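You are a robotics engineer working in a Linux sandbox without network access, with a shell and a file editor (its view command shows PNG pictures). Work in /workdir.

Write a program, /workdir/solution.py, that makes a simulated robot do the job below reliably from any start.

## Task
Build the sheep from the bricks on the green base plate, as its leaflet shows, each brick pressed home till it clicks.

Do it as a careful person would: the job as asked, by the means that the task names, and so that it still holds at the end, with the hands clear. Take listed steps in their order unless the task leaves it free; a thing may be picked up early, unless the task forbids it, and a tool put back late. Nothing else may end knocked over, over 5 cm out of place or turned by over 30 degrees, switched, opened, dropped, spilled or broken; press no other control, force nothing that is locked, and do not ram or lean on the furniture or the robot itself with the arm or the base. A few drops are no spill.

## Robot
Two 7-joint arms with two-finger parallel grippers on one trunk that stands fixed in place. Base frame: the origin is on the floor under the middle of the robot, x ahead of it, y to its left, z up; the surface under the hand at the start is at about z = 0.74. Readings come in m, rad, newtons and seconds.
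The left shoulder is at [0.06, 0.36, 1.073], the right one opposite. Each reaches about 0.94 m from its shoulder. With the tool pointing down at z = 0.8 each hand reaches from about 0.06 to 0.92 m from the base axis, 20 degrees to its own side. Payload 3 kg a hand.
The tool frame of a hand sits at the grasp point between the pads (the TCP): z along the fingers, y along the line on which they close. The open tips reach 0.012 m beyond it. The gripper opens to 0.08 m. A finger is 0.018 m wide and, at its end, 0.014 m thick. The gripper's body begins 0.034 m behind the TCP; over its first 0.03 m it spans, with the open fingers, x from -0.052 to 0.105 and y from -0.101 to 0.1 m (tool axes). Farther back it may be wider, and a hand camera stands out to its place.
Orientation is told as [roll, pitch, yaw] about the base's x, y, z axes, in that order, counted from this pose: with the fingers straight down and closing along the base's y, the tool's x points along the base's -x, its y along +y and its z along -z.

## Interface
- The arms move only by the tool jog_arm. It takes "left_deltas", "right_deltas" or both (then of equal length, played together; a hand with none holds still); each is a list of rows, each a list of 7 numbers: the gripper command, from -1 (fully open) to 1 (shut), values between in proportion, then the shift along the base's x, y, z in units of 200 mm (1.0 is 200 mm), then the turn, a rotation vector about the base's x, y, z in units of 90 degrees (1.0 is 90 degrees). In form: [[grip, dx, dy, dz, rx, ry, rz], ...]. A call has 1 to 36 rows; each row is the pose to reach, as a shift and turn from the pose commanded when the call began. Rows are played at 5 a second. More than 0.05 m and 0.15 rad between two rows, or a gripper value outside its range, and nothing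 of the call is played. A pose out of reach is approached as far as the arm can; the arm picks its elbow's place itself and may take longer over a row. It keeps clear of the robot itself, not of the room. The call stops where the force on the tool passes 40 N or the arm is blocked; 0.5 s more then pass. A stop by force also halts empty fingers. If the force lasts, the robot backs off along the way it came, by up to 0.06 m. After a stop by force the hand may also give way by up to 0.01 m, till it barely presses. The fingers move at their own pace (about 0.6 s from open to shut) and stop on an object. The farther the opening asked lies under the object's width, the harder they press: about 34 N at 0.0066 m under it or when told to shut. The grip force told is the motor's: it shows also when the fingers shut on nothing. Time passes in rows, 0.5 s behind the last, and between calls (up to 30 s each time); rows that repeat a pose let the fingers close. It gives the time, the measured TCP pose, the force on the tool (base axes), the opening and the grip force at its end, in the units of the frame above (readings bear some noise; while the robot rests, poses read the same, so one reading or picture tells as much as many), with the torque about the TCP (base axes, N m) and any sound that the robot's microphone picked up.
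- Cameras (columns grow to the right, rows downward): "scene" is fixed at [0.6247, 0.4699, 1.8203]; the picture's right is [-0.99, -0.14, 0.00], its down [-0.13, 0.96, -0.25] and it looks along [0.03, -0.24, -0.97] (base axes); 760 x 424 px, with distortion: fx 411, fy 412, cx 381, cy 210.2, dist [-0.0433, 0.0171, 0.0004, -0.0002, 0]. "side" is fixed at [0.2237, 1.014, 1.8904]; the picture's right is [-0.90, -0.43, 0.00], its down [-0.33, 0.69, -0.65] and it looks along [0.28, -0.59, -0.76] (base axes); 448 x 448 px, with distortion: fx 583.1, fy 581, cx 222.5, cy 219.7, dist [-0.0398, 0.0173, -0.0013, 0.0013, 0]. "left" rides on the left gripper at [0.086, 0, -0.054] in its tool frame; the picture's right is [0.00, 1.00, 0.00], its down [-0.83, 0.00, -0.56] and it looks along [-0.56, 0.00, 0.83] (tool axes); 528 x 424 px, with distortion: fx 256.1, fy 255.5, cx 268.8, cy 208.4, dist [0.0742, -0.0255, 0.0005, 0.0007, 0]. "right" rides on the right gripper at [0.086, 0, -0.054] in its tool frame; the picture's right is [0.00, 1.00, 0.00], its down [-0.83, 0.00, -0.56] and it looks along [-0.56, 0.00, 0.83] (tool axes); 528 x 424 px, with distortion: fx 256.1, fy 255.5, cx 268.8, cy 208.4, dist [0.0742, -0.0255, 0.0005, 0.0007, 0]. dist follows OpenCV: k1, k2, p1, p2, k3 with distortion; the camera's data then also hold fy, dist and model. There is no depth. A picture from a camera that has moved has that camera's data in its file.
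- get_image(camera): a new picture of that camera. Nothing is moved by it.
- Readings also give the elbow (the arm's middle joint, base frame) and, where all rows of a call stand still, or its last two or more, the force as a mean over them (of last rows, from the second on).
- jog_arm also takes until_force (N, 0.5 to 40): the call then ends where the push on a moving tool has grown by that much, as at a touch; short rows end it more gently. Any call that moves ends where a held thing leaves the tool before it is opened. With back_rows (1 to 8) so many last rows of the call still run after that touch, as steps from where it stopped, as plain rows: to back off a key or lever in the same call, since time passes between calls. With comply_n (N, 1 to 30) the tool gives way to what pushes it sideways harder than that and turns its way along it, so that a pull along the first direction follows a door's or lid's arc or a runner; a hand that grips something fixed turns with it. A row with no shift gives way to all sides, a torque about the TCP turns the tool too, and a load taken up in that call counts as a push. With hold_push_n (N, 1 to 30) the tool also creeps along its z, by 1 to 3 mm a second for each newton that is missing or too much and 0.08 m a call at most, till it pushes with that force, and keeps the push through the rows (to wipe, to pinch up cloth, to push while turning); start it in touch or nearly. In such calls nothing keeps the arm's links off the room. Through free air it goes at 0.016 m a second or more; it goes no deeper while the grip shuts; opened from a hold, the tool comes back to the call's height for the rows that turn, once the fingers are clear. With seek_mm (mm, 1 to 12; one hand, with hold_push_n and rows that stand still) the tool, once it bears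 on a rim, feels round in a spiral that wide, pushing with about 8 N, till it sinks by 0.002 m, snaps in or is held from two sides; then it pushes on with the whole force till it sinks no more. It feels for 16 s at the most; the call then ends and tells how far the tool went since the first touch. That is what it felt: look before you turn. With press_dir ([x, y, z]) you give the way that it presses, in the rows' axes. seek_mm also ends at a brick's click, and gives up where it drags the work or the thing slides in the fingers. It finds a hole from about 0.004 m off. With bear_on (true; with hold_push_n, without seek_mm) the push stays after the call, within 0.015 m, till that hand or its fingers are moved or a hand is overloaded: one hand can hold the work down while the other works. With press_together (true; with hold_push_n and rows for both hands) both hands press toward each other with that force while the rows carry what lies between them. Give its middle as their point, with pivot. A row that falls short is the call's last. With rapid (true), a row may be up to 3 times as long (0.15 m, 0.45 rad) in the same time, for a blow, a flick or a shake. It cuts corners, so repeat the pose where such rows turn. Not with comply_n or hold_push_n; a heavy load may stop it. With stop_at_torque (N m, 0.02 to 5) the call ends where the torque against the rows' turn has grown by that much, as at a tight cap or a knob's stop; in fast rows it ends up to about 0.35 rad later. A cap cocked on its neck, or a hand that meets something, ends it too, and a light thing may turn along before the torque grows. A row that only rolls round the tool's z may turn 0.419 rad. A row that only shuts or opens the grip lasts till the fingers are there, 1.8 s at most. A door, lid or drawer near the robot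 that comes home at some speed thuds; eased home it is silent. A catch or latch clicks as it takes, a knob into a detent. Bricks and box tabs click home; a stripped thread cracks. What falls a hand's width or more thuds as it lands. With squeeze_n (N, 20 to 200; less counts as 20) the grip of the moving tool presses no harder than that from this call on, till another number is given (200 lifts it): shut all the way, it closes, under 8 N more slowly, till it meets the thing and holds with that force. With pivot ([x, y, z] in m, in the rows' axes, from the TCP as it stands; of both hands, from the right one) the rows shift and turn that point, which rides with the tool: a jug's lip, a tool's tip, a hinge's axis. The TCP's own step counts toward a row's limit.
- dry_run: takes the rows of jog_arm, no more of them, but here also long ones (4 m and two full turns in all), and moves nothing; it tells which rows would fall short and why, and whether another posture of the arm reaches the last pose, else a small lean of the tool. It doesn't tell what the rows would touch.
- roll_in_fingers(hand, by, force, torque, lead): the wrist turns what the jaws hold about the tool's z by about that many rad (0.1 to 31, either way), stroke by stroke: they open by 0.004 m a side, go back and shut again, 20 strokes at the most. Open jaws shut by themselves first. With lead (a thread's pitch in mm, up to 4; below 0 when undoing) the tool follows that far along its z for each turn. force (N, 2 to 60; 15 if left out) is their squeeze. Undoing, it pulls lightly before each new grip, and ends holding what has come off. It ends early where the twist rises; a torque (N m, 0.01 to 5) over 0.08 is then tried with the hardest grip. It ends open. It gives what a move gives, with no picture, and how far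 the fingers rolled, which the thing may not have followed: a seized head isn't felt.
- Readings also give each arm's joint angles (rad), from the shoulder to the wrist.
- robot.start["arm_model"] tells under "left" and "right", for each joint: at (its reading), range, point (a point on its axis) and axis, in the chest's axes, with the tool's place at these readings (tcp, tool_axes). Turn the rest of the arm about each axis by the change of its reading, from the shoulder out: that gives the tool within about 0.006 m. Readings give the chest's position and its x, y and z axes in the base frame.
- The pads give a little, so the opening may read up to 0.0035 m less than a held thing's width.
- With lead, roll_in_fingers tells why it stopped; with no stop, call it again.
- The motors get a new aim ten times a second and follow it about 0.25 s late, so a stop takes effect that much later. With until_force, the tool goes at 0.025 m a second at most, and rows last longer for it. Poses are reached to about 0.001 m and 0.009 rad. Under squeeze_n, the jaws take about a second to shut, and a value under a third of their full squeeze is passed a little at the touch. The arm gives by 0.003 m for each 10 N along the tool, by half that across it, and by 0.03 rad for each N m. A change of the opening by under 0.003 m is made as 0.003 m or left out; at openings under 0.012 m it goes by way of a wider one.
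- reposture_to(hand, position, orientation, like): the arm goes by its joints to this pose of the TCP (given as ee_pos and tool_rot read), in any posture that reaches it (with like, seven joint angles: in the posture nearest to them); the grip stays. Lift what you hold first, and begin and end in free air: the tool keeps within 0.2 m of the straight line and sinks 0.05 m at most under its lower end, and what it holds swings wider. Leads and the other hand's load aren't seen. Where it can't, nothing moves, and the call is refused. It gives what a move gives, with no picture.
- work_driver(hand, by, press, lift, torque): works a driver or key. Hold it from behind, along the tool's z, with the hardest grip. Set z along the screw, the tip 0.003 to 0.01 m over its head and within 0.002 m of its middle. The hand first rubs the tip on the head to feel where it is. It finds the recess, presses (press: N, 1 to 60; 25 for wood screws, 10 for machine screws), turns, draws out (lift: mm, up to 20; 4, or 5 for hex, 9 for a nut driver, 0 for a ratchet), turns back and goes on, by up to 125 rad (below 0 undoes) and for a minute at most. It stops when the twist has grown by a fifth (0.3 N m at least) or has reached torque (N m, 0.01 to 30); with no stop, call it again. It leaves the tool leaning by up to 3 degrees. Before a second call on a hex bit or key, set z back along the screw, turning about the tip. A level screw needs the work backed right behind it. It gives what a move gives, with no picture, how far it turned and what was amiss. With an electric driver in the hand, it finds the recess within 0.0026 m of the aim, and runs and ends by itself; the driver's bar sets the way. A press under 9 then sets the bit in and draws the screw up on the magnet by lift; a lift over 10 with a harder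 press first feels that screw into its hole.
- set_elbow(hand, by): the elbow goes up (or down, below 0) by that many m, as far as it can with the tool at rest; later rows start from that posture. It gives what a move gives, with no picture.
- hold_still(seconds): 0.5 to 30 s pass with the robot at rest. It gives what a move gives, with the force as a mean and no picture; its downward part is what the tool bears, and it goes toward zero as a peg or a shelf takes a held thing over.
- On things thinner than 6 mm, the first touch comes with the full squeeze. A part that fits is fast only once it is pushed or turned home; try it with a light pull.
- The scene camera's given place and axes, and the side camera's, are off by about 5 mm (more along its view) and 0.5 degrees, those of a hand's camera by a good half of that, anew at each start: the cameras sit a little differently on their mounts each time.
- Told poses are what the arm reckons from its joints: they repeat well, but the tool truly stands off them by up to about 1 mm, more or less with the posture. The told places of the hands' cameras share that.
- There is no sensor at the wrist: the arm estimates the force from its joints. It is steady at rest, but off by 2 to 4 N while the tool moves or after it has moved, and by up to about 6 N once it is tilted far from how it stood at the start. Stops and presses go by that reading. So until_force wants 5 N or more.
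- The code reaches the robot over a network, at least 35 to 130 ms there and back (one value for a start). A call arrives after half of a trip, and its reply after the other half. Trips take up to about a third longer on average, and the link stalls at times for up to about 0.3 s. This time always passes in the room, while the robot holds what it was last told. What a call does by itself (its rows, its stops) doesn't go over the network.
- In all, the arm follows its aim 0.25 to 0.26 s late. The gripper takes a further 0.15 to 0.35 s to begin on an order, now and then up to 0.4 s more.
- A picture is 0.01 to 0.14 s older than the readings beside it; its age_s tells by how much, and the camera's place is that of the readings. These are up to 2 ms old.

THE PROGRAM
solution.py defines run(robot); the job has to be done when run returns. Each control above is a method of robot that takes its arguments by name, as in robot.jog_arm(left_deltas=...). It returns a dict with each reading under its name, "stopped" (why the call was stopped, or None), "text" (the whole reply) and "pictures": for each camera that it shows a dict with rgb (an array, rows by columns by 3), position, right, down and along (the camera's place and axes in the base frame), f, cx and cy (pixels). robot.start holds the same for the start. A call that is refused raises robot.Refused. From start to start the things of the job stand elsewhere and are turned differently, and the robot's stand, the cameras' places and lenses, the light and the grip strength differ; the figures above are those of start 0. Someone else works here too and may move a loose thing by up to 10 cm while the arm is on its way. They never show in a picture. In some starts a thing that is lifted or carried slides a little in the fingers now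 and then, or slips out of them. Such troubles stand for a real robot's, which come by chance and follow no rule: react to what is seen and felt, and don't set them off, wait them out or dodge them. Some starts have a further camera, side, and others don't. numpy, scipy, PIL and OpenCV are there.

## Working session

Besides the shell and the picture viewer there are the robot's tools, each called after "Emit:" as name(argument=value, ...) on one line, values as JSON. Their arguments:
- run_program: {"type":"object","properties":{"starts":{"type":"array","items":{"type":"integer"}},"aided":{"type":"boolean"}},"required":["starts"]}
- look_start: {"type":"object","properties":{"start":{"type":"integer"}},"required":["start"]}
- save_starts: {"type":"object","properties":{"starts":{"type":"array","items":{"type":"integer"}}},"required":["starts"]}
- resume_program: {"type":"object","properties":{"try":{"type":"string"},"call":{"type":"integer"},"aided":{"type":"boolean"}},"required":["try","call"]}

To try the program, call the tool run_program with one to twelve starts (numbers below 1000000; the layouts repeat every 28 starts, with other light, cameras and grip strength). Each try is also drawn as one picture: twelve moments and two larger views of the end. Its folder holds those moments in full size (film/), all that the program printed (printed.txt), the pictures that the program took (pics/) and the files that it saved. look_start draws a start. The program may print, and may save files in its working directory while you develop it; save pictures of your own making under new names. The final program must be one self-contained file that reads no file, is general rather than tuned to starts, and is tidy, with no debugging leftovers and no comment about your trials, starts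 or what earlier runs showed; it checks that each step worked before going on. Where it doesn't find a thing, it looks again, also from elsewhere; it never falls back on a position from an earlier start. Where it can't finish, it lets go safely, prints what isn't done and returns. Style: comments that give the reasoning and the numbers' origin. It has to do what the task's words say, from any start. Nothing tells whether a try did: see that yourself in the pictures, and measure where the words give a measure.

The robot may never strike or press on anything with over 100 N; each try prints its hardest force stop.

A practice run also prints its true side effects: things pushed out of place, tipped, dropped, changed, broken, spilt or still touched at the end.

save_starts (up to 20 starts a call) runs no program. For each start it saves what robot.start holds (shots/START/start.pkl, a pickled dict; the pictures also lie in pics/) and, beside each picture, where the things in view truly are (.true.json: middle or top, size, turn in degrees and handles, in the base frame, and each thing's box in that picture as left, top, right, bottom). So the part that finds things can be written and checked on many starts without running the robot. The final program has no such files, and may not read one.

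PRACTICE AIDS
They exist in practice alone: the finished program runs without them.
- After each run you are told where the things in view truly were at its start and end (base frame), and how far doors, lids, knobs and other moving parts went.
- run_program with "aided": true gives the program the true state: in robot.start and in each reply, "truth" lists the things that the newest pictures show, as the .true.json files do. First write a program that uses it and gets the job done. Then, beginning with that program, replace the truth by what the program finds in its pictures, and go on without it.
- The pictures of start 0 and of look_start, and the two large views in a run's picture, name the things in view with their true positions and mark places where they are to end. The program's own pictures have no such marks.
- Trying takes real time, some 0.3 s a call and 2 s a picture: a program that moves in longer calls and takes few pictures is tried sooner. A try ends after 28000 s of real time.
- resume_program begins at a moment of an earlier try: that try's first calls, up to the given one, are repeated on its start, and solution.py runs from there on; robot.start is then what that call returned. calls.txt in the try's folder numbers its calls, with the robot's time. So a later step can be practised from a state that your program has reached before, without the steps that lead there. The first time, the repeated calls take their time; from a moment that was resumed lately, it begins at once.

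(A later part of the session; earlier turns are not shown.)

```bash
cd /workdir && cat src/d_find.py src/e_table.py
```

```text
# ----------------------------------------------------------------------------
# Finding bricks in a picture
# ----------------------------------------------------------------------------

# Colours that can't be told apart pixel by pixel go together.
FAMILIES = (("red",), ("yellow",), ("black", "white"))


def silhouette(view, bodies, grow=0):
    """The pixels that convex bodies cover, each given by its corners."""
    mask = np.zeros(view.image.shape[:2], np.uint8)
    for corners in bodies:
        local = apply(inverse(view.camera), corners)
        if local[:, 2].min() > 0.005:
            ring = cv2.convexHull(np.clip(view.pixels(local), -2000, 2000).astype(np.float32))
            cv2.fillConvexPoly(mask, np.round(ring * 16).astype(np.int32), 1, shift=4)
    return grown(mask, grow)


def grown(mask, by):
    kernel = cv2.getStructuringElement(cv2.MORPH_ELLIPSE, (2 * abs(by) + 1,) * 2)
    return (cv2.dilate if by > 0 else cv2.erode)(mask.astype(np.uint8), kernel) > 0


class Colours:
    """A picture's pixels sorted by colour.

    Light and colour cast change from picture to picture, so each pixel is held
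    against the table round it, in logarithms: its lightness, blue against red, and
    green against both. A shadow changes the first alone. On the blue-grey table,
    white and black read about -0.3 in blue, wood -0.8, red and yellow -1.5. In green,
    red reads -0.55, yellow +0.35 and the base plate +0.7.
    """

    def __init__(self, view, hidden, likely_table):
        red, green, blue = np.log(cv2.GaussianBlur(view.image, (0, 0), 0.7) + 6).transpose(2, 0, 1)
        shades = np.dstack([(red + green + blue) / 3, blue - red, green - (red + blue) / 2])
        sample = likely_table & ~hidden
        usual = np.median(shades[sample if sample.sum() > 2000 else ~hidden], axis=0)
        coarse, shown = shades[::4, ::4], ~hidden[::4, ::4]
        table = usual
        for _ in range(3):
            off = coarse - table
            near = shown & (np.hypot(off[..., 1], off[..., 2]) < 0.12) & (np.abs(off[..., 0]) < 0.5)
            weight = near.astype(np.float32)
            total = cv2.GaussianBlur(coarse * weight[..., None], (0, 0), 8) + 0.01 * usual
            table = total / (cv2.GaussianBlur(weight, (0, 0), 8) + 0.01)[..., None]
        off = shades - cv2.resize(table, tuple(view.size))
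        self.light, blue, green = off.transpose(2, 0, 1)
        thing = (np.hypot(blue, green) > 0.16) | (self.light > 0.45) | (self.light < -0.68)
        self.table = ~thing & ~hidden
        thing &= ~hidden
        grey, dark = (blue > -0.6) & (np.abs(green) < 0.3), self.light < -0.55
        self.masks = {"red": thing & (blue < -0.85) & (green < -0.28), "green": thing & (green > 0.3) & (blue > -0.85),
                      "yellow": thing & (blue < -0.95) & (green > 0.08), "black": thing & grey & dark,
                      "white": thing & grey & ~dark & (np.abs(green) < 0.08)}
        self.hidden = hidden

    def bare_share(self, outline):
        """How much of an outline shows bare table."""
        core = grown(outline, -1)
        return (core & self.table).sum() / max(core.sum(), 1)

    def prevails(self, colour, outline):
        """Whether a brick is of this colour. Glare whitens up to half of a black one."""
        core = grown(outline, -1) & ~self.hidden
        return (core & self.masks[colour]).sum() > (0.62 if colour == "white" else 0.35) * core.sum()


class Brick:
    """A brick as seen lying loose. Its distance tells from how far it was
    seen; it is doubtful once a closer look has failed to show it."""

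    def __init__(self, kind, pose, distance=np.inf):
        self.kind, self.shape, self.pose = kind, SHAPES[kind[1]], pose
        self.distance, self.doubtful = distance, False
        self.place, self.hull = apply(pose, self.shape.middle), self.shape.hull.moved(pose)
        # A stray is one that doesn't stand on the table, studs up.
        self.stray = bool(pose[2, 2] < 0.995 or pose[2, 3] > TABLE + 0.004)

    def outline(self, view, grow=0):
        return silhouette(view, [apply(self.pose, body) for body in self.shape.outlines], grow)

    def overlaps(self, other):
        return any((np.abs(apply(inverse(a.pose), b.place)[:2]) < a.shape.half + 0.004).all()
                   for a, b in ((self, other), (other, self)))


def middle_of(blob):
    return np.argwhere(blob).mean(axis=0)[::-1]


def rough_poses(view, shape, merit, middle):
    """Poses of a shape whose outlines gather the most merit from the pixels near
    the middle of a blob, with that merit. A slope gets one for each quarter turn."""
    start = view.on_level(middle, TABLE + shape.height / 2)[0]
    pixel = np.linalg.norm(start - view.eye) / view.focal[0]
    # Worked at 1.5 mm a pixel at the finest.
    scale = min(1.0, pixel / 0.0015)
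    half = int((np.linalg.norm(shape.half) + 0.08) / pixel * scale)
    window = cv2.warpAffine(merit, np.c_[np.eye(2) * scale, half - middle * scale], (2 * half,) * 2)

    def settled(pose):
        """Slide the outline that the shape has at a pose to where it gathers most."""
        corners = (view.project(apply(pose, shape.hull.corners)) - middle) * scale
        low = np.floor(corners.min(axis=0))
        size = np.ceil(corners.max(axis=0) - low).astype(int) + 1
        if size.max() >= 2 * half:
            return -np.inf, pose
        stencil = np.zeros(size[::-1], np.float32)
        ring = cv2.convexHull((corners - low).astype(np.float32))
        cv2.fillConvexPoly(stencil, np.round(ring * 16).astype(np.int32), 1.0, shift=4)
        _, gain, _, at = cv2.minMaxLoc(cv2.matchTemplate(window, stencil, cv2.TM_CCORR))
        before, after = view.on_level(middle + np.array([low, np.subtract(at, half)]) / scale
                                      + (corners.mean(axis=0) - low) / scale, start[2])
        return gain / scale ** 2, slid(pose, *(after - before)[:2], 0)

    guesses = [settled(flat(*start[:2], TABLE, yaw)) for yaw in np.arange(0, shape.period - 0.01, np.radians(10))]
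    sectors = 4 if shape.form == "slope" else 1
    best = [max(guesses[k * len(guesses) // sectors:(k + 1) * len(guesses) // sectors], key=lambda guess: guess[0])
            for k in range(sectors)]
    # Seen from near by, an outline changes as it slides, so it is drawn anew.
    return [settled(settled(pose)[1]) for _, pose in best]


def best_brick(view, colours, blob, family):
    """The brick that best explains a blob, by its outline and by its edges."""
    area, guesses = blob.sum(), []
    for kind in KINDS:
        own = blob & colours.masks[kind[0]]
        if kind[0] in family and own.sum() > 0.15 * area:
            # Glare whitens a black slope and shade blackens a white wall, so the
            # family's other colour counts too. Bare table counts against.
            merit = (0.7 * blob + 0.3 * own - 1.0 * colours.table - 0.05).astype(np.float32)
            guesses += [(gain / area, kind, pose)
                        for gain, pose in rough_poses(view, SHAPES[kind[1]], merit, middle_of(blob))]
    best, best_score, most = None, 0, max((guess[0] for guess in guesses), default=0)
    for gain, kind, pose in guesses:
        if gain < most - 0.15:
            continue
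        shape = SHAPES[kind[1]]
        turn = np.pi / 4 if shape.form == "round" else 0.18
        pose, quality = fit_on_table(view, shape.model, pose, 0.004, turn)
        brick = Brick(kind, pose, np.linalg.norm(pose[:3, 3] - view.eye))
        outline = brick.outline(view)
        bare = colours.bare_share(outline)
        score = quality + (outline & blob).sum() / area - 2 * bare
        brick.quality, brick.score = quality, score  #DEV
        if quality > GOOD_FIT and bare < 0.15 and colours.prevails(kind[0], outline) and score > best_score:
            best, best_score = brick, score
    return best


def stands_free(view, colours, brick, explained):
    """Whether a brick is seen whole, and with nothing round it but the table and other
    bricks. That tells it from one in print, and from a piece of something else."""
    outline = brick.outline(view)
    ring = grown(outline, 7) & ~grown(outline, 3) & ~colours.hidden
    brick.more = round((ring & ~explained & colours.masks[brick.kind[0]]).sum() / max(ring.sum(), 1), 2)  #DEV
    brick.ring = round((ring & (colours.table | explained)).sum() / max(ring.sum(), 1), 2)  #DEV
    return (view.inside(view.project(brick.hull.corners), 7).all()
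            and (outline & colours.hidden).sum() < 0.04 * outline.sum()
            and (ring & colours.table).sum() > 0.4 * ring.sum()
            and (ring & (colours.table | explained)).sum() > 0.88 * ring.sum())


def find_bricks(view, colours, known):
    """The bricks in a picture, leaving out blobs that lie within the known pixels."""
    found = []
    for family in FAMILIES:
        rest = np.any([colours.masks[colour] for colour in family], axis=0)
        # A blob of several bricks gives them up one by one.
        for _ in range(3):
            count, labels = cv2.connectedComponents(grown(grown(rest, -2), 2).astype(np.uint8))
            rest = np.zeros_like(rest)
            for blob in (labels == k for k in range(1, count)):
                distance = np.linalg.norm(view.on_level(middle_of(blob), TABLE)[0] - view.eye)
                area = (blob & ~known).sum() * (distance / view.focal[0]) ** 2
                # The smallest brick shows 5 square cm, and a few together 150.
                if distance > 0.7 or not 0.00025 < area < 0.015:
                    continue
                brick = best_brick(view, colours, blob, family)
                if brick:
                    found.append(brick)
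                    rest |= blob & ~brick.outline(view, 2)
    explained = np.any([known, *(brick.outline(view, 2) for brick in found)], axis=0)
    return [brick for brick in found if stands_free(view, colours, brick, explained)]


def fit_plate(view, colours, model, pose, shift=0.006, turn=0.05):
    """Refine the pose of the base plate with what is built on it; None if it isn't there.
    Its studs also match a row off, so its outline must fit the green as well."""
    pose, quality = fit_on_table(view, model, pose, shift, turn, view.carried)
    outline = silhouette(view, [apply(pose, BASE.hull.corners)])
    shown = outline & ~colours.hidden & ~silhouette(view, [apply(pose, s.corners) for s in model.solids[1:]], 3)
    green = colours.masks["green"]
    within, beside = (green & shown).sum(), (green & grown(outline, 16) & ~grown(outline, 3)).sum()
    fit_plate.stats = (round(quality, 2), round((grown(colours.table, -2) & shown).sum() / max(shown.sum(), 1), 3), round(within / max(shown.sum(), 1), 2), round(beside / max(within, 1), 3))  #DEV
    # Seen at a slant, the plate mirrors the light between its studs, in specks that look like table.
    bare = (grown(colours.table, -2) & shown).sum()
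    fits = bare < 0.02 * shown.sum() and within > 0.4 * shown.sum() and beside < 0.02 * within
    return pose if fits and quality > POOR_FIT else None


def find_plate(view, colours, model, yaw):
    """The pose of the base plate with what is built on it, or None. Of the two ways
    round that it can be taken, the one nearer to the given yaw is."""
    green = grown(grown(colours.masks["green"], -2), 2)
    merit = (green - 1.0 * colours.table - 0.05).astype(np.float32)
    count, labels = cv2.connectedComponents(grown(green, 12).astype(np.uint8))
    for blob in sorted((green & (labels == k) for k in range(1, count)), key=np.sum, reverse=True):
        for _, pose in rough_poses(view, BASE, merit, middle_of(blob)) if blob.sum() > 800 else ():
            pose = slid(pose, 0, 0, yaw + wrap(yaw_of(pose) - yaw, np.pi) - yaw_of(pose))
            pose = fit_plate(view, colours, model, pose, turn=0.1)
            if pose is not None and view.inside(view.project(apply(pose, BASE.hull.corners))).all():
                return pose
    return None


# ----------------------------------------------------------------------------
# What is known of the table
# ----------------------------------------------------------------------------

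CELL = 0.005
MAP_CORNER, MAP_SIZE = np.array([0.1, -0.9]), np.array([220, 420])
MAP_SPOTS = np.dstack([*(np.indices(MAP_SIZE) * CELL + MAP_CORNER[:, None, None]),
                       np.full(MAP_SIZE, TABLE)])
# Till more is known, the stretch right before the robot is taken for table.
AHEAD = (np.abs(MAP_SPOTS[..., :2] - (0.52, 0.1)) < (0.2, 0.5)).all(axis=-1)
LOW_THING = 0.04  # the height allowed for whatever else lies about
NEAR = 0.3        # within this distance a picture shows the studs even of a black brick


def cells_of(points):
    index = np.clip(np.round((points[..., :2] - MAP_CORNER) / CELL), 0, MAP_SIZE - 1).astype(int)
    return index[..., 0], index[..., 1]


class Obstacles:
    """Bodies and a map of heights that the hand must stay above."""

    def __init__(self, solids, heights):
        self.solids, self.heights = solids, heights

    def lift_needed(self, points, margin):
        """How far the points must rise to be clear; 0 if they are."""
        return max(0.0, (self.heights[cells_of(points)] - points[:, 2]).max(),
                   *(solid.lift_needed(points, margin) for solid in self.solids))


class Table:
    """The loose bricks, the base plate with the count of bricks built on it, and
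    a map of where nothing else stands."""

    def __init__(self):
        self.bricks, self.plate, self.plate_moved, self.built = [], None, False, 0
        self.heading = -np.pi / 2  # the way that the sheep's head points
        self.clear, self.top = np.zeros((2, *MAP_SIZE), bool)
        self.heights = np.full(MAP_SIZE, TABLE + LOW_THING)

    def sheep(self, count):
        """The bodies of the plate and of the first count bricks on it."""
        if self.plate is None:
            return []
        return [BASE.hull.moved(self.plate),
                *(step.shape.hull.moved(self.plate @ step.seat) for step in SHEEP[:count])]

    def obstacles(self, built=None, bricks=None):
        """What stands on the table, or will with so much built and these bricks loose."""
        loose = [brick.hull for brick in (self.bricks if bricks is None else bricks)]
        return Obstacles(self.sheep(self.built if built is None else built) + loose, self.heights)

    def colours(self, view, solids):
        """A picture's colours, without the pixels of the hand and of these bodies."""
        hidden = silhouette(view, [solid.corners for solid in view.fingers + view.carried + solids], 4)
        pixels = np.indices(view.size[::-1] // 4)[::-1].reshape(2, -1).T * 4
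        spots = view.on_level(pixels, TABLE)
        likely = (AHEAD | (self.heights == TABLE))[cells_of(spots)]
        likely = cv2.resize(likely.reshape(view.size[::-1] // 4).astype(np.uint8), tuple(view.size)) > 0
        things = silhouette(view, [solid.corners for solid in self.obstacles().solids])
        return Colours(view, hidden, likely & ~things)

    def seek_plate(self, view):
        """Look for the plate anywhere in a picture; tells whether it was found."""
        plate = find_plate(view, self.colours(view, []), BUILT[self.built], self.heading)
        if plate is not None:
            self.plate, self.heading, self.plate_moved = plate, yaw_of(plate), False
        return plate is not None

    def track_plate(self, view):
        """Follow the plate's small shifts in a picture, which needn't show all of it."""
        plate = fit_plate(view, self.colours(view, []), BUILT[self.built], self.plate)
        trace('plate', *fit_plate.stats)  #DEV
        self.plate_moved = plate is None
        if self.plate_moved:
            raise Snag("the base plate isn't where it was")
        self.plate, self.heading = plate, yaw_of(plate)

    def absorb(self, view):
        """Bring all up to date with a picture."""
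        colours = self.colours(view, self.sheep(self.built)[1:])
        if self.plate is None or colours.bare_share(silhouette(view, [self.sheep(0)[0].corners])) > 0.15:
            if self.seek_plate(view):
                colours = self.colours(view, self.sheep(self.built)[1:])
        known = silhouette(view, [solid.corners for solid in self.sheep(self.built)], 2)
        self.bricks = [brick for brick in self.bricks if not view.inside(view.project(brick.place), 8)
                       or colours.bare_share(brick.outline(view)) < 0.3]
        for brick in self.bricks:
            if brick.distance < 0.8 * np.linalg.norm(brick.place - view.eye):
                known |= brick.outline(view, 3)
        for new in find_bricks(view, colours, known):
            rivals = [old for old in self.bricks if old.overlaps(new)]
            if all(new.distance < 1.25 * old.distance for old in rivals):
                self.bricks = [old for old in self.bricks if old not in rivals] + [new]
        self.map(view, colours)
        on_table = grown(self.top, 8) & (self.heights <= TABLE + LOW_THING)
        self.bricks = [brick for brick in self.bricks if on_table[cells_of(brick.place)]]

    def map(self, view, colours):
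        """Mark bare table as clear, and also the ground under what is known from near by."""
        known = self.obstacles(0, [brick for brick in self.bricks if brick.distance < NEAR])
        free = grown(colours.table, -1) | silhouette(view, [solid.corners for solid in known.solids], 3)
        local = apply(inverse(view.camera), MAP_SPOTS)
        pixels = view.pixels(local)
        seen = view.inside(pixels) & (local[..., 2] > 0) & (np.linalg.norm(local, axis=-1) < 0.7)
        column, row = np.round(pixels[seen]).astype(int).T
        self.clear[seen] |= free[row, column]
        # Floor and walls can look like the table, but they don't join up with it.
        _, labels = cv2.connectedComponents(grown(self.clear, -2).astype(np.uint8))
        self.top = grown(np.isin(labels, labels[AHEAD & (labels > 0)]), 2)
        # A thing wider than 0.2 m at the back is a card or the wall. A card leans back
        # by 30 degrees, so a ramp a little steeper than 60 degrees covers it.
        taken = grown(grown(~self.top, -1), 1)
        at_back = taken & np.maximum.accumulate(self.top, axis=0) & (MAP_SPOTS[..., 0] > 0.6)
        wide = cv2.blur(at_back.astype(np.float32), (41, 7)) > 0.9
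        wide = at_back & (cv2.dilate(wide.astype(np.uint8), np.ones((7, 41))) > 0)
        depth = np.cumsum(np.maximum.accumulate(wide, axis=0), axis=0) * CELL
        tall = cv2.dilate(depth * np.tan(np.radians(62)), np.ones((3, 9)))
        self.heights = TABLE + np.maximum(LOW_THING * grown(taken, 1), tall)

    def free_spots(self):
        """Spots for laying a brick down, and the room round each."""
        taken = (self.heights > TABLE).astype(np.uint8)
        for solid in self.obstacles(built=0).solids:
            cv2.fillConvexPoly(taken, cv2.convexHull(np.int32(cells_of(solid.corners))[::-1].T.copy()), 1)
        room = cv2.distanceTransform(1 - taken, cv2.DIST_L2, 5) * CELL
        return MAP_SPOTS[::4, ::4].reshape(-1, 3), room[::4, ::4].ravel()
```

```bash
cd /workdir && cat src/f_plan.py src/f_stray.py
```

```text
# ----------------------------------------------------------------------------
# Choosing grasps, places and ways
# ----------------------------------------------------------------------------

HOVER = 0.05        # a brick is looked at from this far above its grasp
ROOMY, TIGHT = 0.008, 0.0015  # the room wished for round the hand, and the least that will do
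UTMOST = -0.005     # this much more than is comfortable, the arm can still stretch
LAYING_TILTS = np.radians([-25, 52])  # beyond these the hand's body meets the table before the tips


def tip_depth(tilt):
    """How far the lowest edge of the fingertips lies below the tool."""
    return TIP * np.cos(tilt) + 0.009 * abs(np.sin(tilt))


def grip_height(wall, tilt):
    """How high the tool stands over the foot of a wall that it grips. On a low one the
    tips go as deep as is safe; on a brick's they clear the studs beside its seat."""
    return (0.0009 if wall < 2 * LAYER else 0.0065) + tip_depth(tilt)


class Grasp:
    """A hand's pose round a brick, and how the brick will be held once the jaws shut.
    A brick that looks the same when turned can be counted as lying turned so."""

    def __init__(self, hand, brick, pose, turn=0.0):
        self.hand, self.brick, self.pose = hand, brick, hand.unwound(pose)
        self.lying = brick.pose @ flat(0, 0, 0, turn)
        self.held = squared(brick.shape, inverse(tool_frame(pose)) @ self.lying)
        self.width = jaw_width(brick.shape, self.held)
        self.askew = np.linalg.norm(rotvec(tool_frame(pose) @ self.held @ inverse(self.lying))) > 0.1
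        # Only the stretch of the brick that the fingers come down beside must fit between them.
        ahead, aside, _ = apply(inverse(flat(*pose[:4])) @ brick.pose, brick.shape.skin).T
        across = 2 * np.abs(aside[np.abs(ahead) < 0.025]).max()
        self.opening = round(min(across + JAW_ROOM, FULL_OPENING), 3)
        self.fits = across < self.opening - 0.005

    def possible(self, obstacles, margin, spare):
        """Whether the hand gets there, and can see the brick from above first."""
        hover = self.pose + HOVER * UP
        if not (self.fits and self.hand.reaches(self.pose, spare) and self.hand.reaches(hover, spare)):
            return False
        tool = tool_frame(self.pose)
        hand = apply(tool, hand_points(self.opening))
        # Jaws that shut askew swing the brick round, which needs room as well.
        swung = apply(tool @ self.held, self.brick.shape.skin) + (0, 0, 0.001)
        eye = (tool_frame(hover) @ self.hand.mount)[:3, 3]
        sight = between(self.brick.place + (0, 0, 0.025), eye, 12)
        above = apply(tool_frame(hover), hand_points(FULL_OPENING))
        # A stray may touch things already, and was seen well from several sides.
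        needed = [hand, above] if self.brick.stray else [hand, above, swung, sight]
        return not (self.brick.hull.lift_needed(apply(tool, HAND_BODY), 0.002)
                    or obstacles.lift_needed(np.vstack(needed), margin))


def seating_grips(step):
    """Ways to hold a brick, as poses of the hand in the plate's frame with it seated.

    The jaws shut across the sheep, where nothing is in their way, and right over
    the studs that take the push, so that it doesn't twist the brick.
    """
    x, y, z = step.studs_under(BUILT[SHEEP.index(step)].studs).mean(axis=0)
    if step.shape.form == "round":
        # Its seat is close under the sheep's flank, so the hand must lean away.
        return [np.array([x, y, z + grip_height(step.shape.height, tilt), yaw, tilt])
                for yaw, tilt in np.radians([(45, -18), (60, -17), (78, -19)])]
    if step.aside.any() and step.shape.half.min() < 0.009:
        # The fingers are wider than this brick, and must stay off its neighbour.
        x += 0.003 * step.aside[0]
    return [np.array([x, y, z + grip_height(step.shape.height, 0), yaw, 0]) for yaw in (0, np.pi)]


def seating_poses(hand, table, plate, step):
    """The poses in which the hand can seat a brick, were the base plate to lie thus."""
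    around, poses = Obstacles([], table.heights), []
    for grip in seating_grips(step):
        tool = plate @ tool_frame(grip)
        if (all(hand.reaches(pose_of(tool) + height * UP) for height in (0, 2 * HOVER))
                and not around.lift_needed(apply(tool, HAND_BODY), 0)):
            poses.append(pose_of(tool))
    return poses


def direct_grasps(hand, table, brick, step):
    """Grasps from which a brick can go straight onto its seat, the handiest first."""
    grasps = []
    for home in seating_poses(hand, table, table.plate, step):
        for turn in np.arange(0, 2 * np.pi - 0.1, step.shape.period):
            pose = pose_of(slid(brick.pose, 0, 0, turn) @ inverse(table.plate @ step.seat) @ tool_frame(home))
            twists = [hand.polar(each)[3] for each in (hand.pose, pose, home)]
            grasps.append((np.abs(np.diff(twists)).sum(), Grasp(hand, brick, pose, turn)))
    return [grasp for _, grasp in sorted(grasps, key=lambda pair: pair[0])]


def righting_tilt(held):
    """The hand's tilt at which a held brick has its studs up. One held by its studs
    can't be righted, only toppled, which any strong tilt does."""
    if abs(held[1, 2]) > 0.5:
        return np.pi / 2
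    return wrap(np.arctan2(held[0, 2], -held[2, 2]) - 0.5) + 0.5


def jaw_lines(brick):
    """The ways that level jaws can meet two opposite faces of a brick: the hand's
    yaw, the brick's axis between the pads, and how far the faces are from upright."""
    round_one = brick.shape.form == "round"
    normals = [(1 if round_one else round(np.sin(turn)), (np.cos(turn), np.sin(turn), 0))
               for turn in np.radians(np.arange(0, 180, 15 if round_one else 90))]
    for axis, normal in normals + [(2, (0, 0, 1))]:
        x, y, z = brick.pose[:3, :3] @ normal
        if abs(z) < 0.65:
            yield from ((np.arctan2(-x, y) + half_turn, axis, abs(z)) for half_turn in (0, np.pi))


def fetching_grasps(hands, brick):
    """Any grasps that will do to move a brick, the plainest first. A tilt gains reach,
    and so do a grip on the near end and jaws set askew, in line with the arm. A brick
    that has fallen over is taken with the hand leaning against the way it must turn."""
    grasps = []
    tilts = np.radians([0, 15, 25, 35, 45, 52] + [-15, -25] * brick.stray)
    askews = np.radians([0, 16, -16, 35, -35] + [8, -8, 25, -25, 45, -45] * (not brick.stray))
    for (yaw, axis, slant), along in itertools.product(jaw_lines(brick), (0, -1, 1)):
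        body, ahead = brick.shape.between_walls(axis).moved(brick.pose), np.array([np.cos(yaw), np.sin(yaw), 0])
        offset = np.ptp(body.corners @ ahead) / 2 - 0.009
        if along and offset < 0.005:
            continue
        x, y, _ = body.corners.mean(axis=0) + along * offset * ahead
        foot, top = body.heights_at(x, y)
        foot = max(foot, top - 0.03)
        for hand, tilt, askew, higher in itertools.product(hands, tilts, askews, [0] + [0.001, 0.005] * brick.stray):
            pose = np.array([x, y, foot + higher + grip_height(top - foot, tilt), yaw + askew, tilt])
            if higher < top - foot - 0.005 and hand.reaches(pose, UTMOST):
                grasp = Grasp(hand, brick, pose)
                righting = righting_tilt(grasp.held)
                effort = (abs(tilt) + 3 * abs(askew) + 2 * slant + 10 * abs(along) * offset + 50 * higher
                          + 3 * abs(righting - np.clip(righting, *LAYING_TILTS)) + 3 * (axis == 2)
                          + 0.8 * (brick.shape.form == "slope" and axis == 0) + 0.2 * hands.index(hand)
                          + 0.05 * abs(hand.polar(pose)[3] - hand.polar(hand.pose)[3]))
                grasps.append((effort, grasp))
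    return [grasp for _, grasp in sorted(grasps, key=lambda pair: pair[0])]


def first_possible(grasps, obstacles):
    """The first of the grasps that has room and reach to spare, else the first that just does."""
    return next((grasp for margin, spare in ((ROOMY, 0), (TIGHT, 0), (TIGHT, UTMOST))
                 for grasp in grasps if grasp.possible(obstacles, margin, spare)), None)


def laying_pose(hand, spot, yaw):
    """The hand's pose for letting its brick go over a spot, as low as both can get and
    with the brick as nearly upright; and the brick's pose then."""
    righting = righting_tilt(hand.held)
    tilt = np.clip(righting, *LAYING_TILTS)
    if righting > tilt + 0.5:
        # Too far over to fall upright: the hand leans on, though that lifts the brick.
        tilt = min(righting, np.radians(80))
    tool = tool_frame([0, 0, 0, yaw, tilt])
    brick = Brick(hand.load.kind, tool @ hand.held)
    lowest = min(brick.hull.corners[:, 2].min(), apply(tool, hand_points(FULL_OPENING))[:, 2].min() - 0.0008)
    pose = np.array([*(spot - brick.place)[:2], TABLE - lowest, yaw, tilt])
    return pose, Brick(brick.kind, tool_frame(pose) @ hand.held)


def resting_place(hand, builder, table):
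    """A spot and the hand's yaw for laying its brick down, if possible so that the
    builder can take it from there to its seat."""
    step, obstacles = hand.load, table.obstacles()
    later = table.obstacles(SHEEP.index(step))
    opened = hand_points(round(min(hand.opening + 2 * JAW_ROOM, FULL_OPENING), 3))
    spots, room = table.free_spots()
    # A brick that is let go leaning falls over and needs room for that.
    room = room - np.linalg.norm(step.shape.half) - 0.02 * laying_pose(hand, spots[0], 0)[1].stray
    effort = np.linalg.norm(spots - hand.pose[:3], axis=1) - 5 * np.minimum(room, 0.04)
    makeshift = None
    for spot in spots[[index for index in np.argsort(effort) if room[index] > 0.015]]:
        upright = builder.from_polar(builder.polar(np.array([*spot, 0, 0])) * (1, 1, 1, 0, 0))
        if not builder.reaches(upright + HOVER * UP, 0.02) and makeshift:
            continue
        for yaw in hand.pose[3] + np.radians(sorted(range(-150, 181, 30), key=abs)):
            pose, laid = laying_pose(hand, spot, yaw)
            if (hand.reaches(pose, 0.02) and hand.reaches(pose + HOVER * UP, 0.02)
                    and not obstacles.lift_needed(apply(tool_frame(pose + 0.0005 * UP), opened), ROOMY)):
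                makeshift = makeshift or (spot, yaw)
                if laid.stray or any(grasp.possible(later, ROOMY, 0.02)
                                     for grasp in direct_grasps(builder, table, laid, step)):
                    return spot, yaw
    if not makeshift:
        raise Snag(f"there is no room to lay the {step.name} down")
    return makeshift


def vantage(hand, table, spot, distance, yaws=None, tilt=np.radians(25)):
    """A pose from which the hand's camera looks down on a spot, or as nearly as it can."""
    obstacles, bearing = table.obstacles(), hand.polar(np.array([*spot, 0, 0]))[1]
    outward = np.array([np.cos(bearing), np.sin(bearing), 0])
    for short, farther, yaw in itertools.product(
            (0, 0.05, -0.05, 0.1, 0.15, 0.2, 0.3), (1, 1.3, 1.6), yaws or bearing + np.radians([0, -90, 90])):
        pose = np.array([0, 0, 0, yaw, tilt])
        camera = tool_frame(pose) @ hand.mount
        pose[:3] = spot - short * outward - camera[:3, 3] - distance * farther * camera[:3, 2]
        if hand.reaches(pose, 0.015) and not obstacles.lift_needed(apply(tool_frame(pose), hand.points()), 0.02):
            return pose
    raise Snag("there is no place to look from")


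def route(hand, table, goal):
    """Poses over everything from above the hand to above the goal. The arm draws in,
    swings round its shoulder and reaches out again, which keeps it within its range
    and off the cards at the back. Gives the way that stays lowest."""
    obstacles, points = table.obstacles(), hand.points()
    ends = np.array([hand.polar(hand.aim), hand.polar(goal)])
    inner, best = ends[ends[:, 0].argmin()], None
    # A brick is carried low, so that it can't fall far.
    level = ends[:, 2].min() if hand.load else ends[:, 2].max()
    for radius, tilt in [inner[[0, 4]], *((r, inner[4]) for r in (0.7, 0.6, 0.5) if r < inner[0]), (0.42, 0), (0.55, 0)]:
        corners = np.array([ends[0], *([radius, end[1], level, np.clip(end[3], -2.6, 2.6), tilt] for end in ends), ends[1]])
        way = [corners[0]]
        for a, b in zip(corners, corners[1:]):
            r, bearing, z, twist, lean = np.abs(b - a)
            count = max(np.hypot(r, bearing * radius) / 0.04, z / 0.028, np.hypot(bearing + twist, lean) / 0.12)
            way += list(between(a, b, count)) if count > 0.01 else []
        way = np.array([hand.from_polar(polar) for polar in way[:-1] + [corners[-1]]])
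        needed = []
        for pose in way:
            placed = apply(tool_frame(pose), points)
            # 35 mm clear a loose brick, also one that hasn't been seen.
            needed.append(pose[2] + max(obstacles.lift_needed(placed, 0.012), TABLE + 0.035 - placed[:, 2].min()))
        # Each height is reached a row early and kept a row longer, by ramps that a row can climb.
        apart = np.abs(np.subtract.outer(*[range(len(way))] * 2))
        way[:, 2] = (needed - 0.028 * np.maximum(apart - 1, 0)).max(axis=1)
        if all(hand.reaches(pose, UTMOST) for pose in way[1:]) and (not best or max(needed) < best[0] - 0.03):
            best = max(needed), way
            if best[0] < ends[:, 2].max() + 0.03:
                break
    if not best:
        raise OutOfReach("there is no way to get there")
    return best[1]


# ----------------------------------------------------------------------------
# Finding a brick that has fallen, however it lies
# ----------------------------------------------------------------------------


def evidence(view, table, colours, colour):
    """A picture marked 1 where it shows a colour that nothing known accounts for,
    and -1 where it shows the table or the base plate."""
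    family = next(family for family in FAMILIES if colour in family)
    known = [brick.hull for brick in table.bricks if brick.kind[0] in family]
    known += [solid for solid, step in zip(table.sheep(table.built)[1:], SHEEP) if step.kind[0] in family]
    own = np.any([colours.masks[each] for each in family], axis=0)
    own &= ~silhouette(view, [solid.corners for solid in known], 3)
    pixels = np.argwhere(own)
    if len(pixels):
        # Whatever stands tall is a card, not a brick.
        cells = cells_of(view.on_level(pixels[:, ::-1], TABLE))
        own[tuple(pixels.T)] = table.heights[cells] <= TABLE + LOW_THING
    return grown(grown(own, -1), 1).astype(np.float32) - (colours.table | colours.masks["green"])


def strange_spots(view, table, kind):
    """Where a picture shows something unaccounted for that could be a brick of a kind."""
    colours, size = table.colours(view, []), np.sort(SHAPES[kind[1]].size)
    count, labels = cv2.connectedComponents((evidence(view, table, colours, kind[0]) > 0).astype(np.uint8))
    for blob in (labels == k for k in range(1, count)):
        spot = view.on_level(middle_of(blob), TABLE + 0.02)[0]
        area = blob.sum() * (np.linalg.norm(spot - view.eye) / view.focal[0]) ** 2
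        if (0.4 * size[0] * size[1] < area < 3 * size[1] * size[2] and colours.masks[kind[0]][blob].mean() > 0.3
                and grown(table.top, 8)[cells_of(spot)]):
            yield spot


def marks_at(view, marks, points):
    """What a marked picture reads at points in space; 0 beyond its border."""
    pixels = view.project(points).astype(np.float32)
    return cv2.remap(marks, pixels.reshape(len(pixels), -1, 2), None, cv2.INTER_LINEAR).reshape(pixels.shape[:-1])


def patches(corners, count):
    """A convex body's surface cut into about so many patches: their middles, and
    their normals scaled by their shares of the whole."""
    hull, middles, normals = ConvexHull(corners), [], []
    for (a, b, c), plane in zip(corners[hull.simplices], hull.equations):
        share = np.linalg.norm(np.cross(b - a, c - a)) / 2 / hull.area
        # Multiples of these two numbers fill a square evenly; it is folded into a triangle.
        spread = (0.33 + np.arange(np.ceil(share * count))[:, None] * (0.75488, 0.56984)) % 1
        spread = np.where(spread.sum(axis=1, keepdims=True) > 1, 1 - spread, spread)
        middles += list(a + spread @ (b - a, c - a))
        normals += [plane[:3] * share / len(spread)] * len(spread)
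    return np.array(middles), np.array(normals)


def climbed(poses, merit, shifts):
    """Move each of many poses to where it has more merit, by ever smaller random steps.
    Gives the poses and their merits."""
    random, best = np.random.default_rng(0), merit(poses)
    for shift in shifts:
        trials = poses.copy()
        trials[:, :3, 3] += random.normal(0, shift, (len(poses), 3))
        turns = Rotation.from_rotvec(random.normal(0, shift / 0.03, (len(poses), 3)))
        trials[:, :3, :3] = turns.as_matrix() @ poses[:, :3, :3]
        merits = merit(trials)
        poses, best = np.where((merits > best)[:, None, None], trials, poses), np.maximum(merits, best)
    return poses, best


def fallen_brick(views, table, kind, spot):
    """The brick that views from several sides show near a spot, or None.

    Its outlines tell where it is and how its walls stand. Which way its studs point
    is then told by its edges.
    """
    shape, solids = SHAPES[kind[1]], table.obstacles().solids
    coloured = [(view, table.colours(view, [])) for view in views]
    marked = [(view, evidence(view, table, colours, kind[0])) for view, colours in coloured]
    soft, softer = ([(view, cv2.GaussianBlur(marks, (0, 0), blur)) for view, marks in marked] for blur in (2, 6))
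    grid = steps_within(0.08, 0.005)
    places = np.stack(np.meshgrid(spot[0] + grid, spot[1] + grid, TABLE + np.arange(0.005, 0.16, 0.005)), axis=-1)
    votes = sum(marks_at(view, marks, places) for view, marks in softer)
    middle = places.reshape(-1, 3)[votes.argmax()]
    # From here on, poses are those of the middle of the brick's body.
    model = shape.model.moved(frame((0, 0, -shape.height / 2)))
    skin, normals = patches(shape.hull.corners - (0, 0, shape.height / 2), 400)
    near = [solid for solid in solids if solid.depth(middle) > -0.07]

    def merit(poses):
        """The marks within each pose's outlines; a perfect match gives about 1."""
        turns = poses[:, :3, :3].transpose(0, 2, 1)
        points, gain = skin @ turns + poses[:, None, :3, 3], 0
        for view, marks in soft:
            facing = np.abs(normals @ turns @ (view.eye - middle)) / np.linalg.norm(view.eye - middle)
            gain += 2 * (facing * marks_at(view, marks, points)).sum(axis=1) / len(views)
        some = points[:, ::3]
        sunk = np.max([TABLE - some[..., 2], *(solid.depth(some) - STUD_HEIGHT for solid in near)], axis=(0, 2))
        return gain - 30 * sunk.clip(0)

    def best_fit(guesses):
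        """Fit each different guess to the edges. The best has found the most of them
        beyond those that would be met by chance."""
        fits, tried = [], []
        for pose in guesses:
            turns = [inverse(other) @ pose for other in tried]
            if any(turn[2, 2] > 0.97 and abs(wrap(yaw_of(turn), shape.period)) < 0.25 for turn in turns):
                continue
            tried.append(pose)
            for reaches in ((6, 5, 4, 3), (3, 2, 1.5, 1)):
                pose, quality = fit_in_space(views, model, pose, [0.004] * 3 + [0.15] * 3, near, reaches=reaches)
            count = sum(len(view.edges_of(model, pose, near)) for view in views)
            fits.append(((quality - 0.3) * count, quality, pose))
        fallen_brick.all = [(round(f[0]), round(f[1], 2), round(float(merit(f[2][None])[0]), 2), f[2] @ frame((0, 0, -shape.height / 2))) for f in fits]  #DEV
        return max(fits, key=lambda fit: fit[0])[1:]

    sides = [frame(turn=turn) for turn in Rotation.create_group("O").as_rotvec()]
    starts = np.array([flat(*middle, yaw) @ side for side in sides for yaw in np.radians([0, 22, 45, 67])])
    poses, merits = climbed(starts, merit, np.geomspace(0.008, 0.0005, 150))
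    trace('votes', round(float(votes.max()), 2), middle.round(3), 'merit', merits.max().round(2))  #DEV
    _, pose = best_fit(poses[np.argsort(-merits)[:30]])
    size = np.ptp(model.solids[0].corners, axis=0)
    quality, pose = best_fit([pose @ side for side in sides if np.allclose(np.abs(side[:3, :3] @ size), size, atol=0.005)])
    trace('fallen', round(quality, 2), merit(pose[None]).round(2))  #DEV
    brick = Brick(kind, pose @ frame((0, 0, -shape.height / 2)), 0)
    shown = any(colours.prevails(kind[0], brick.outline(view)) for view, colours in coloured)
    return brick if shown and quality > GOOD_FIT and merit(pose[None])[0] > 0 else None


def sits_on(brick, seat):
    """Whether a brick lies on its seat, near enough for a push to bring it home."""
    off = inverse(seat) @ brick.pose
    return (np.abs(off[:3, 3]) < (0.002, 0.002, 0.006)).all() and off[2, 2] > 0.98 and abs(wrap(yaw_of(off), brick.shape.period)) < 0.1
```

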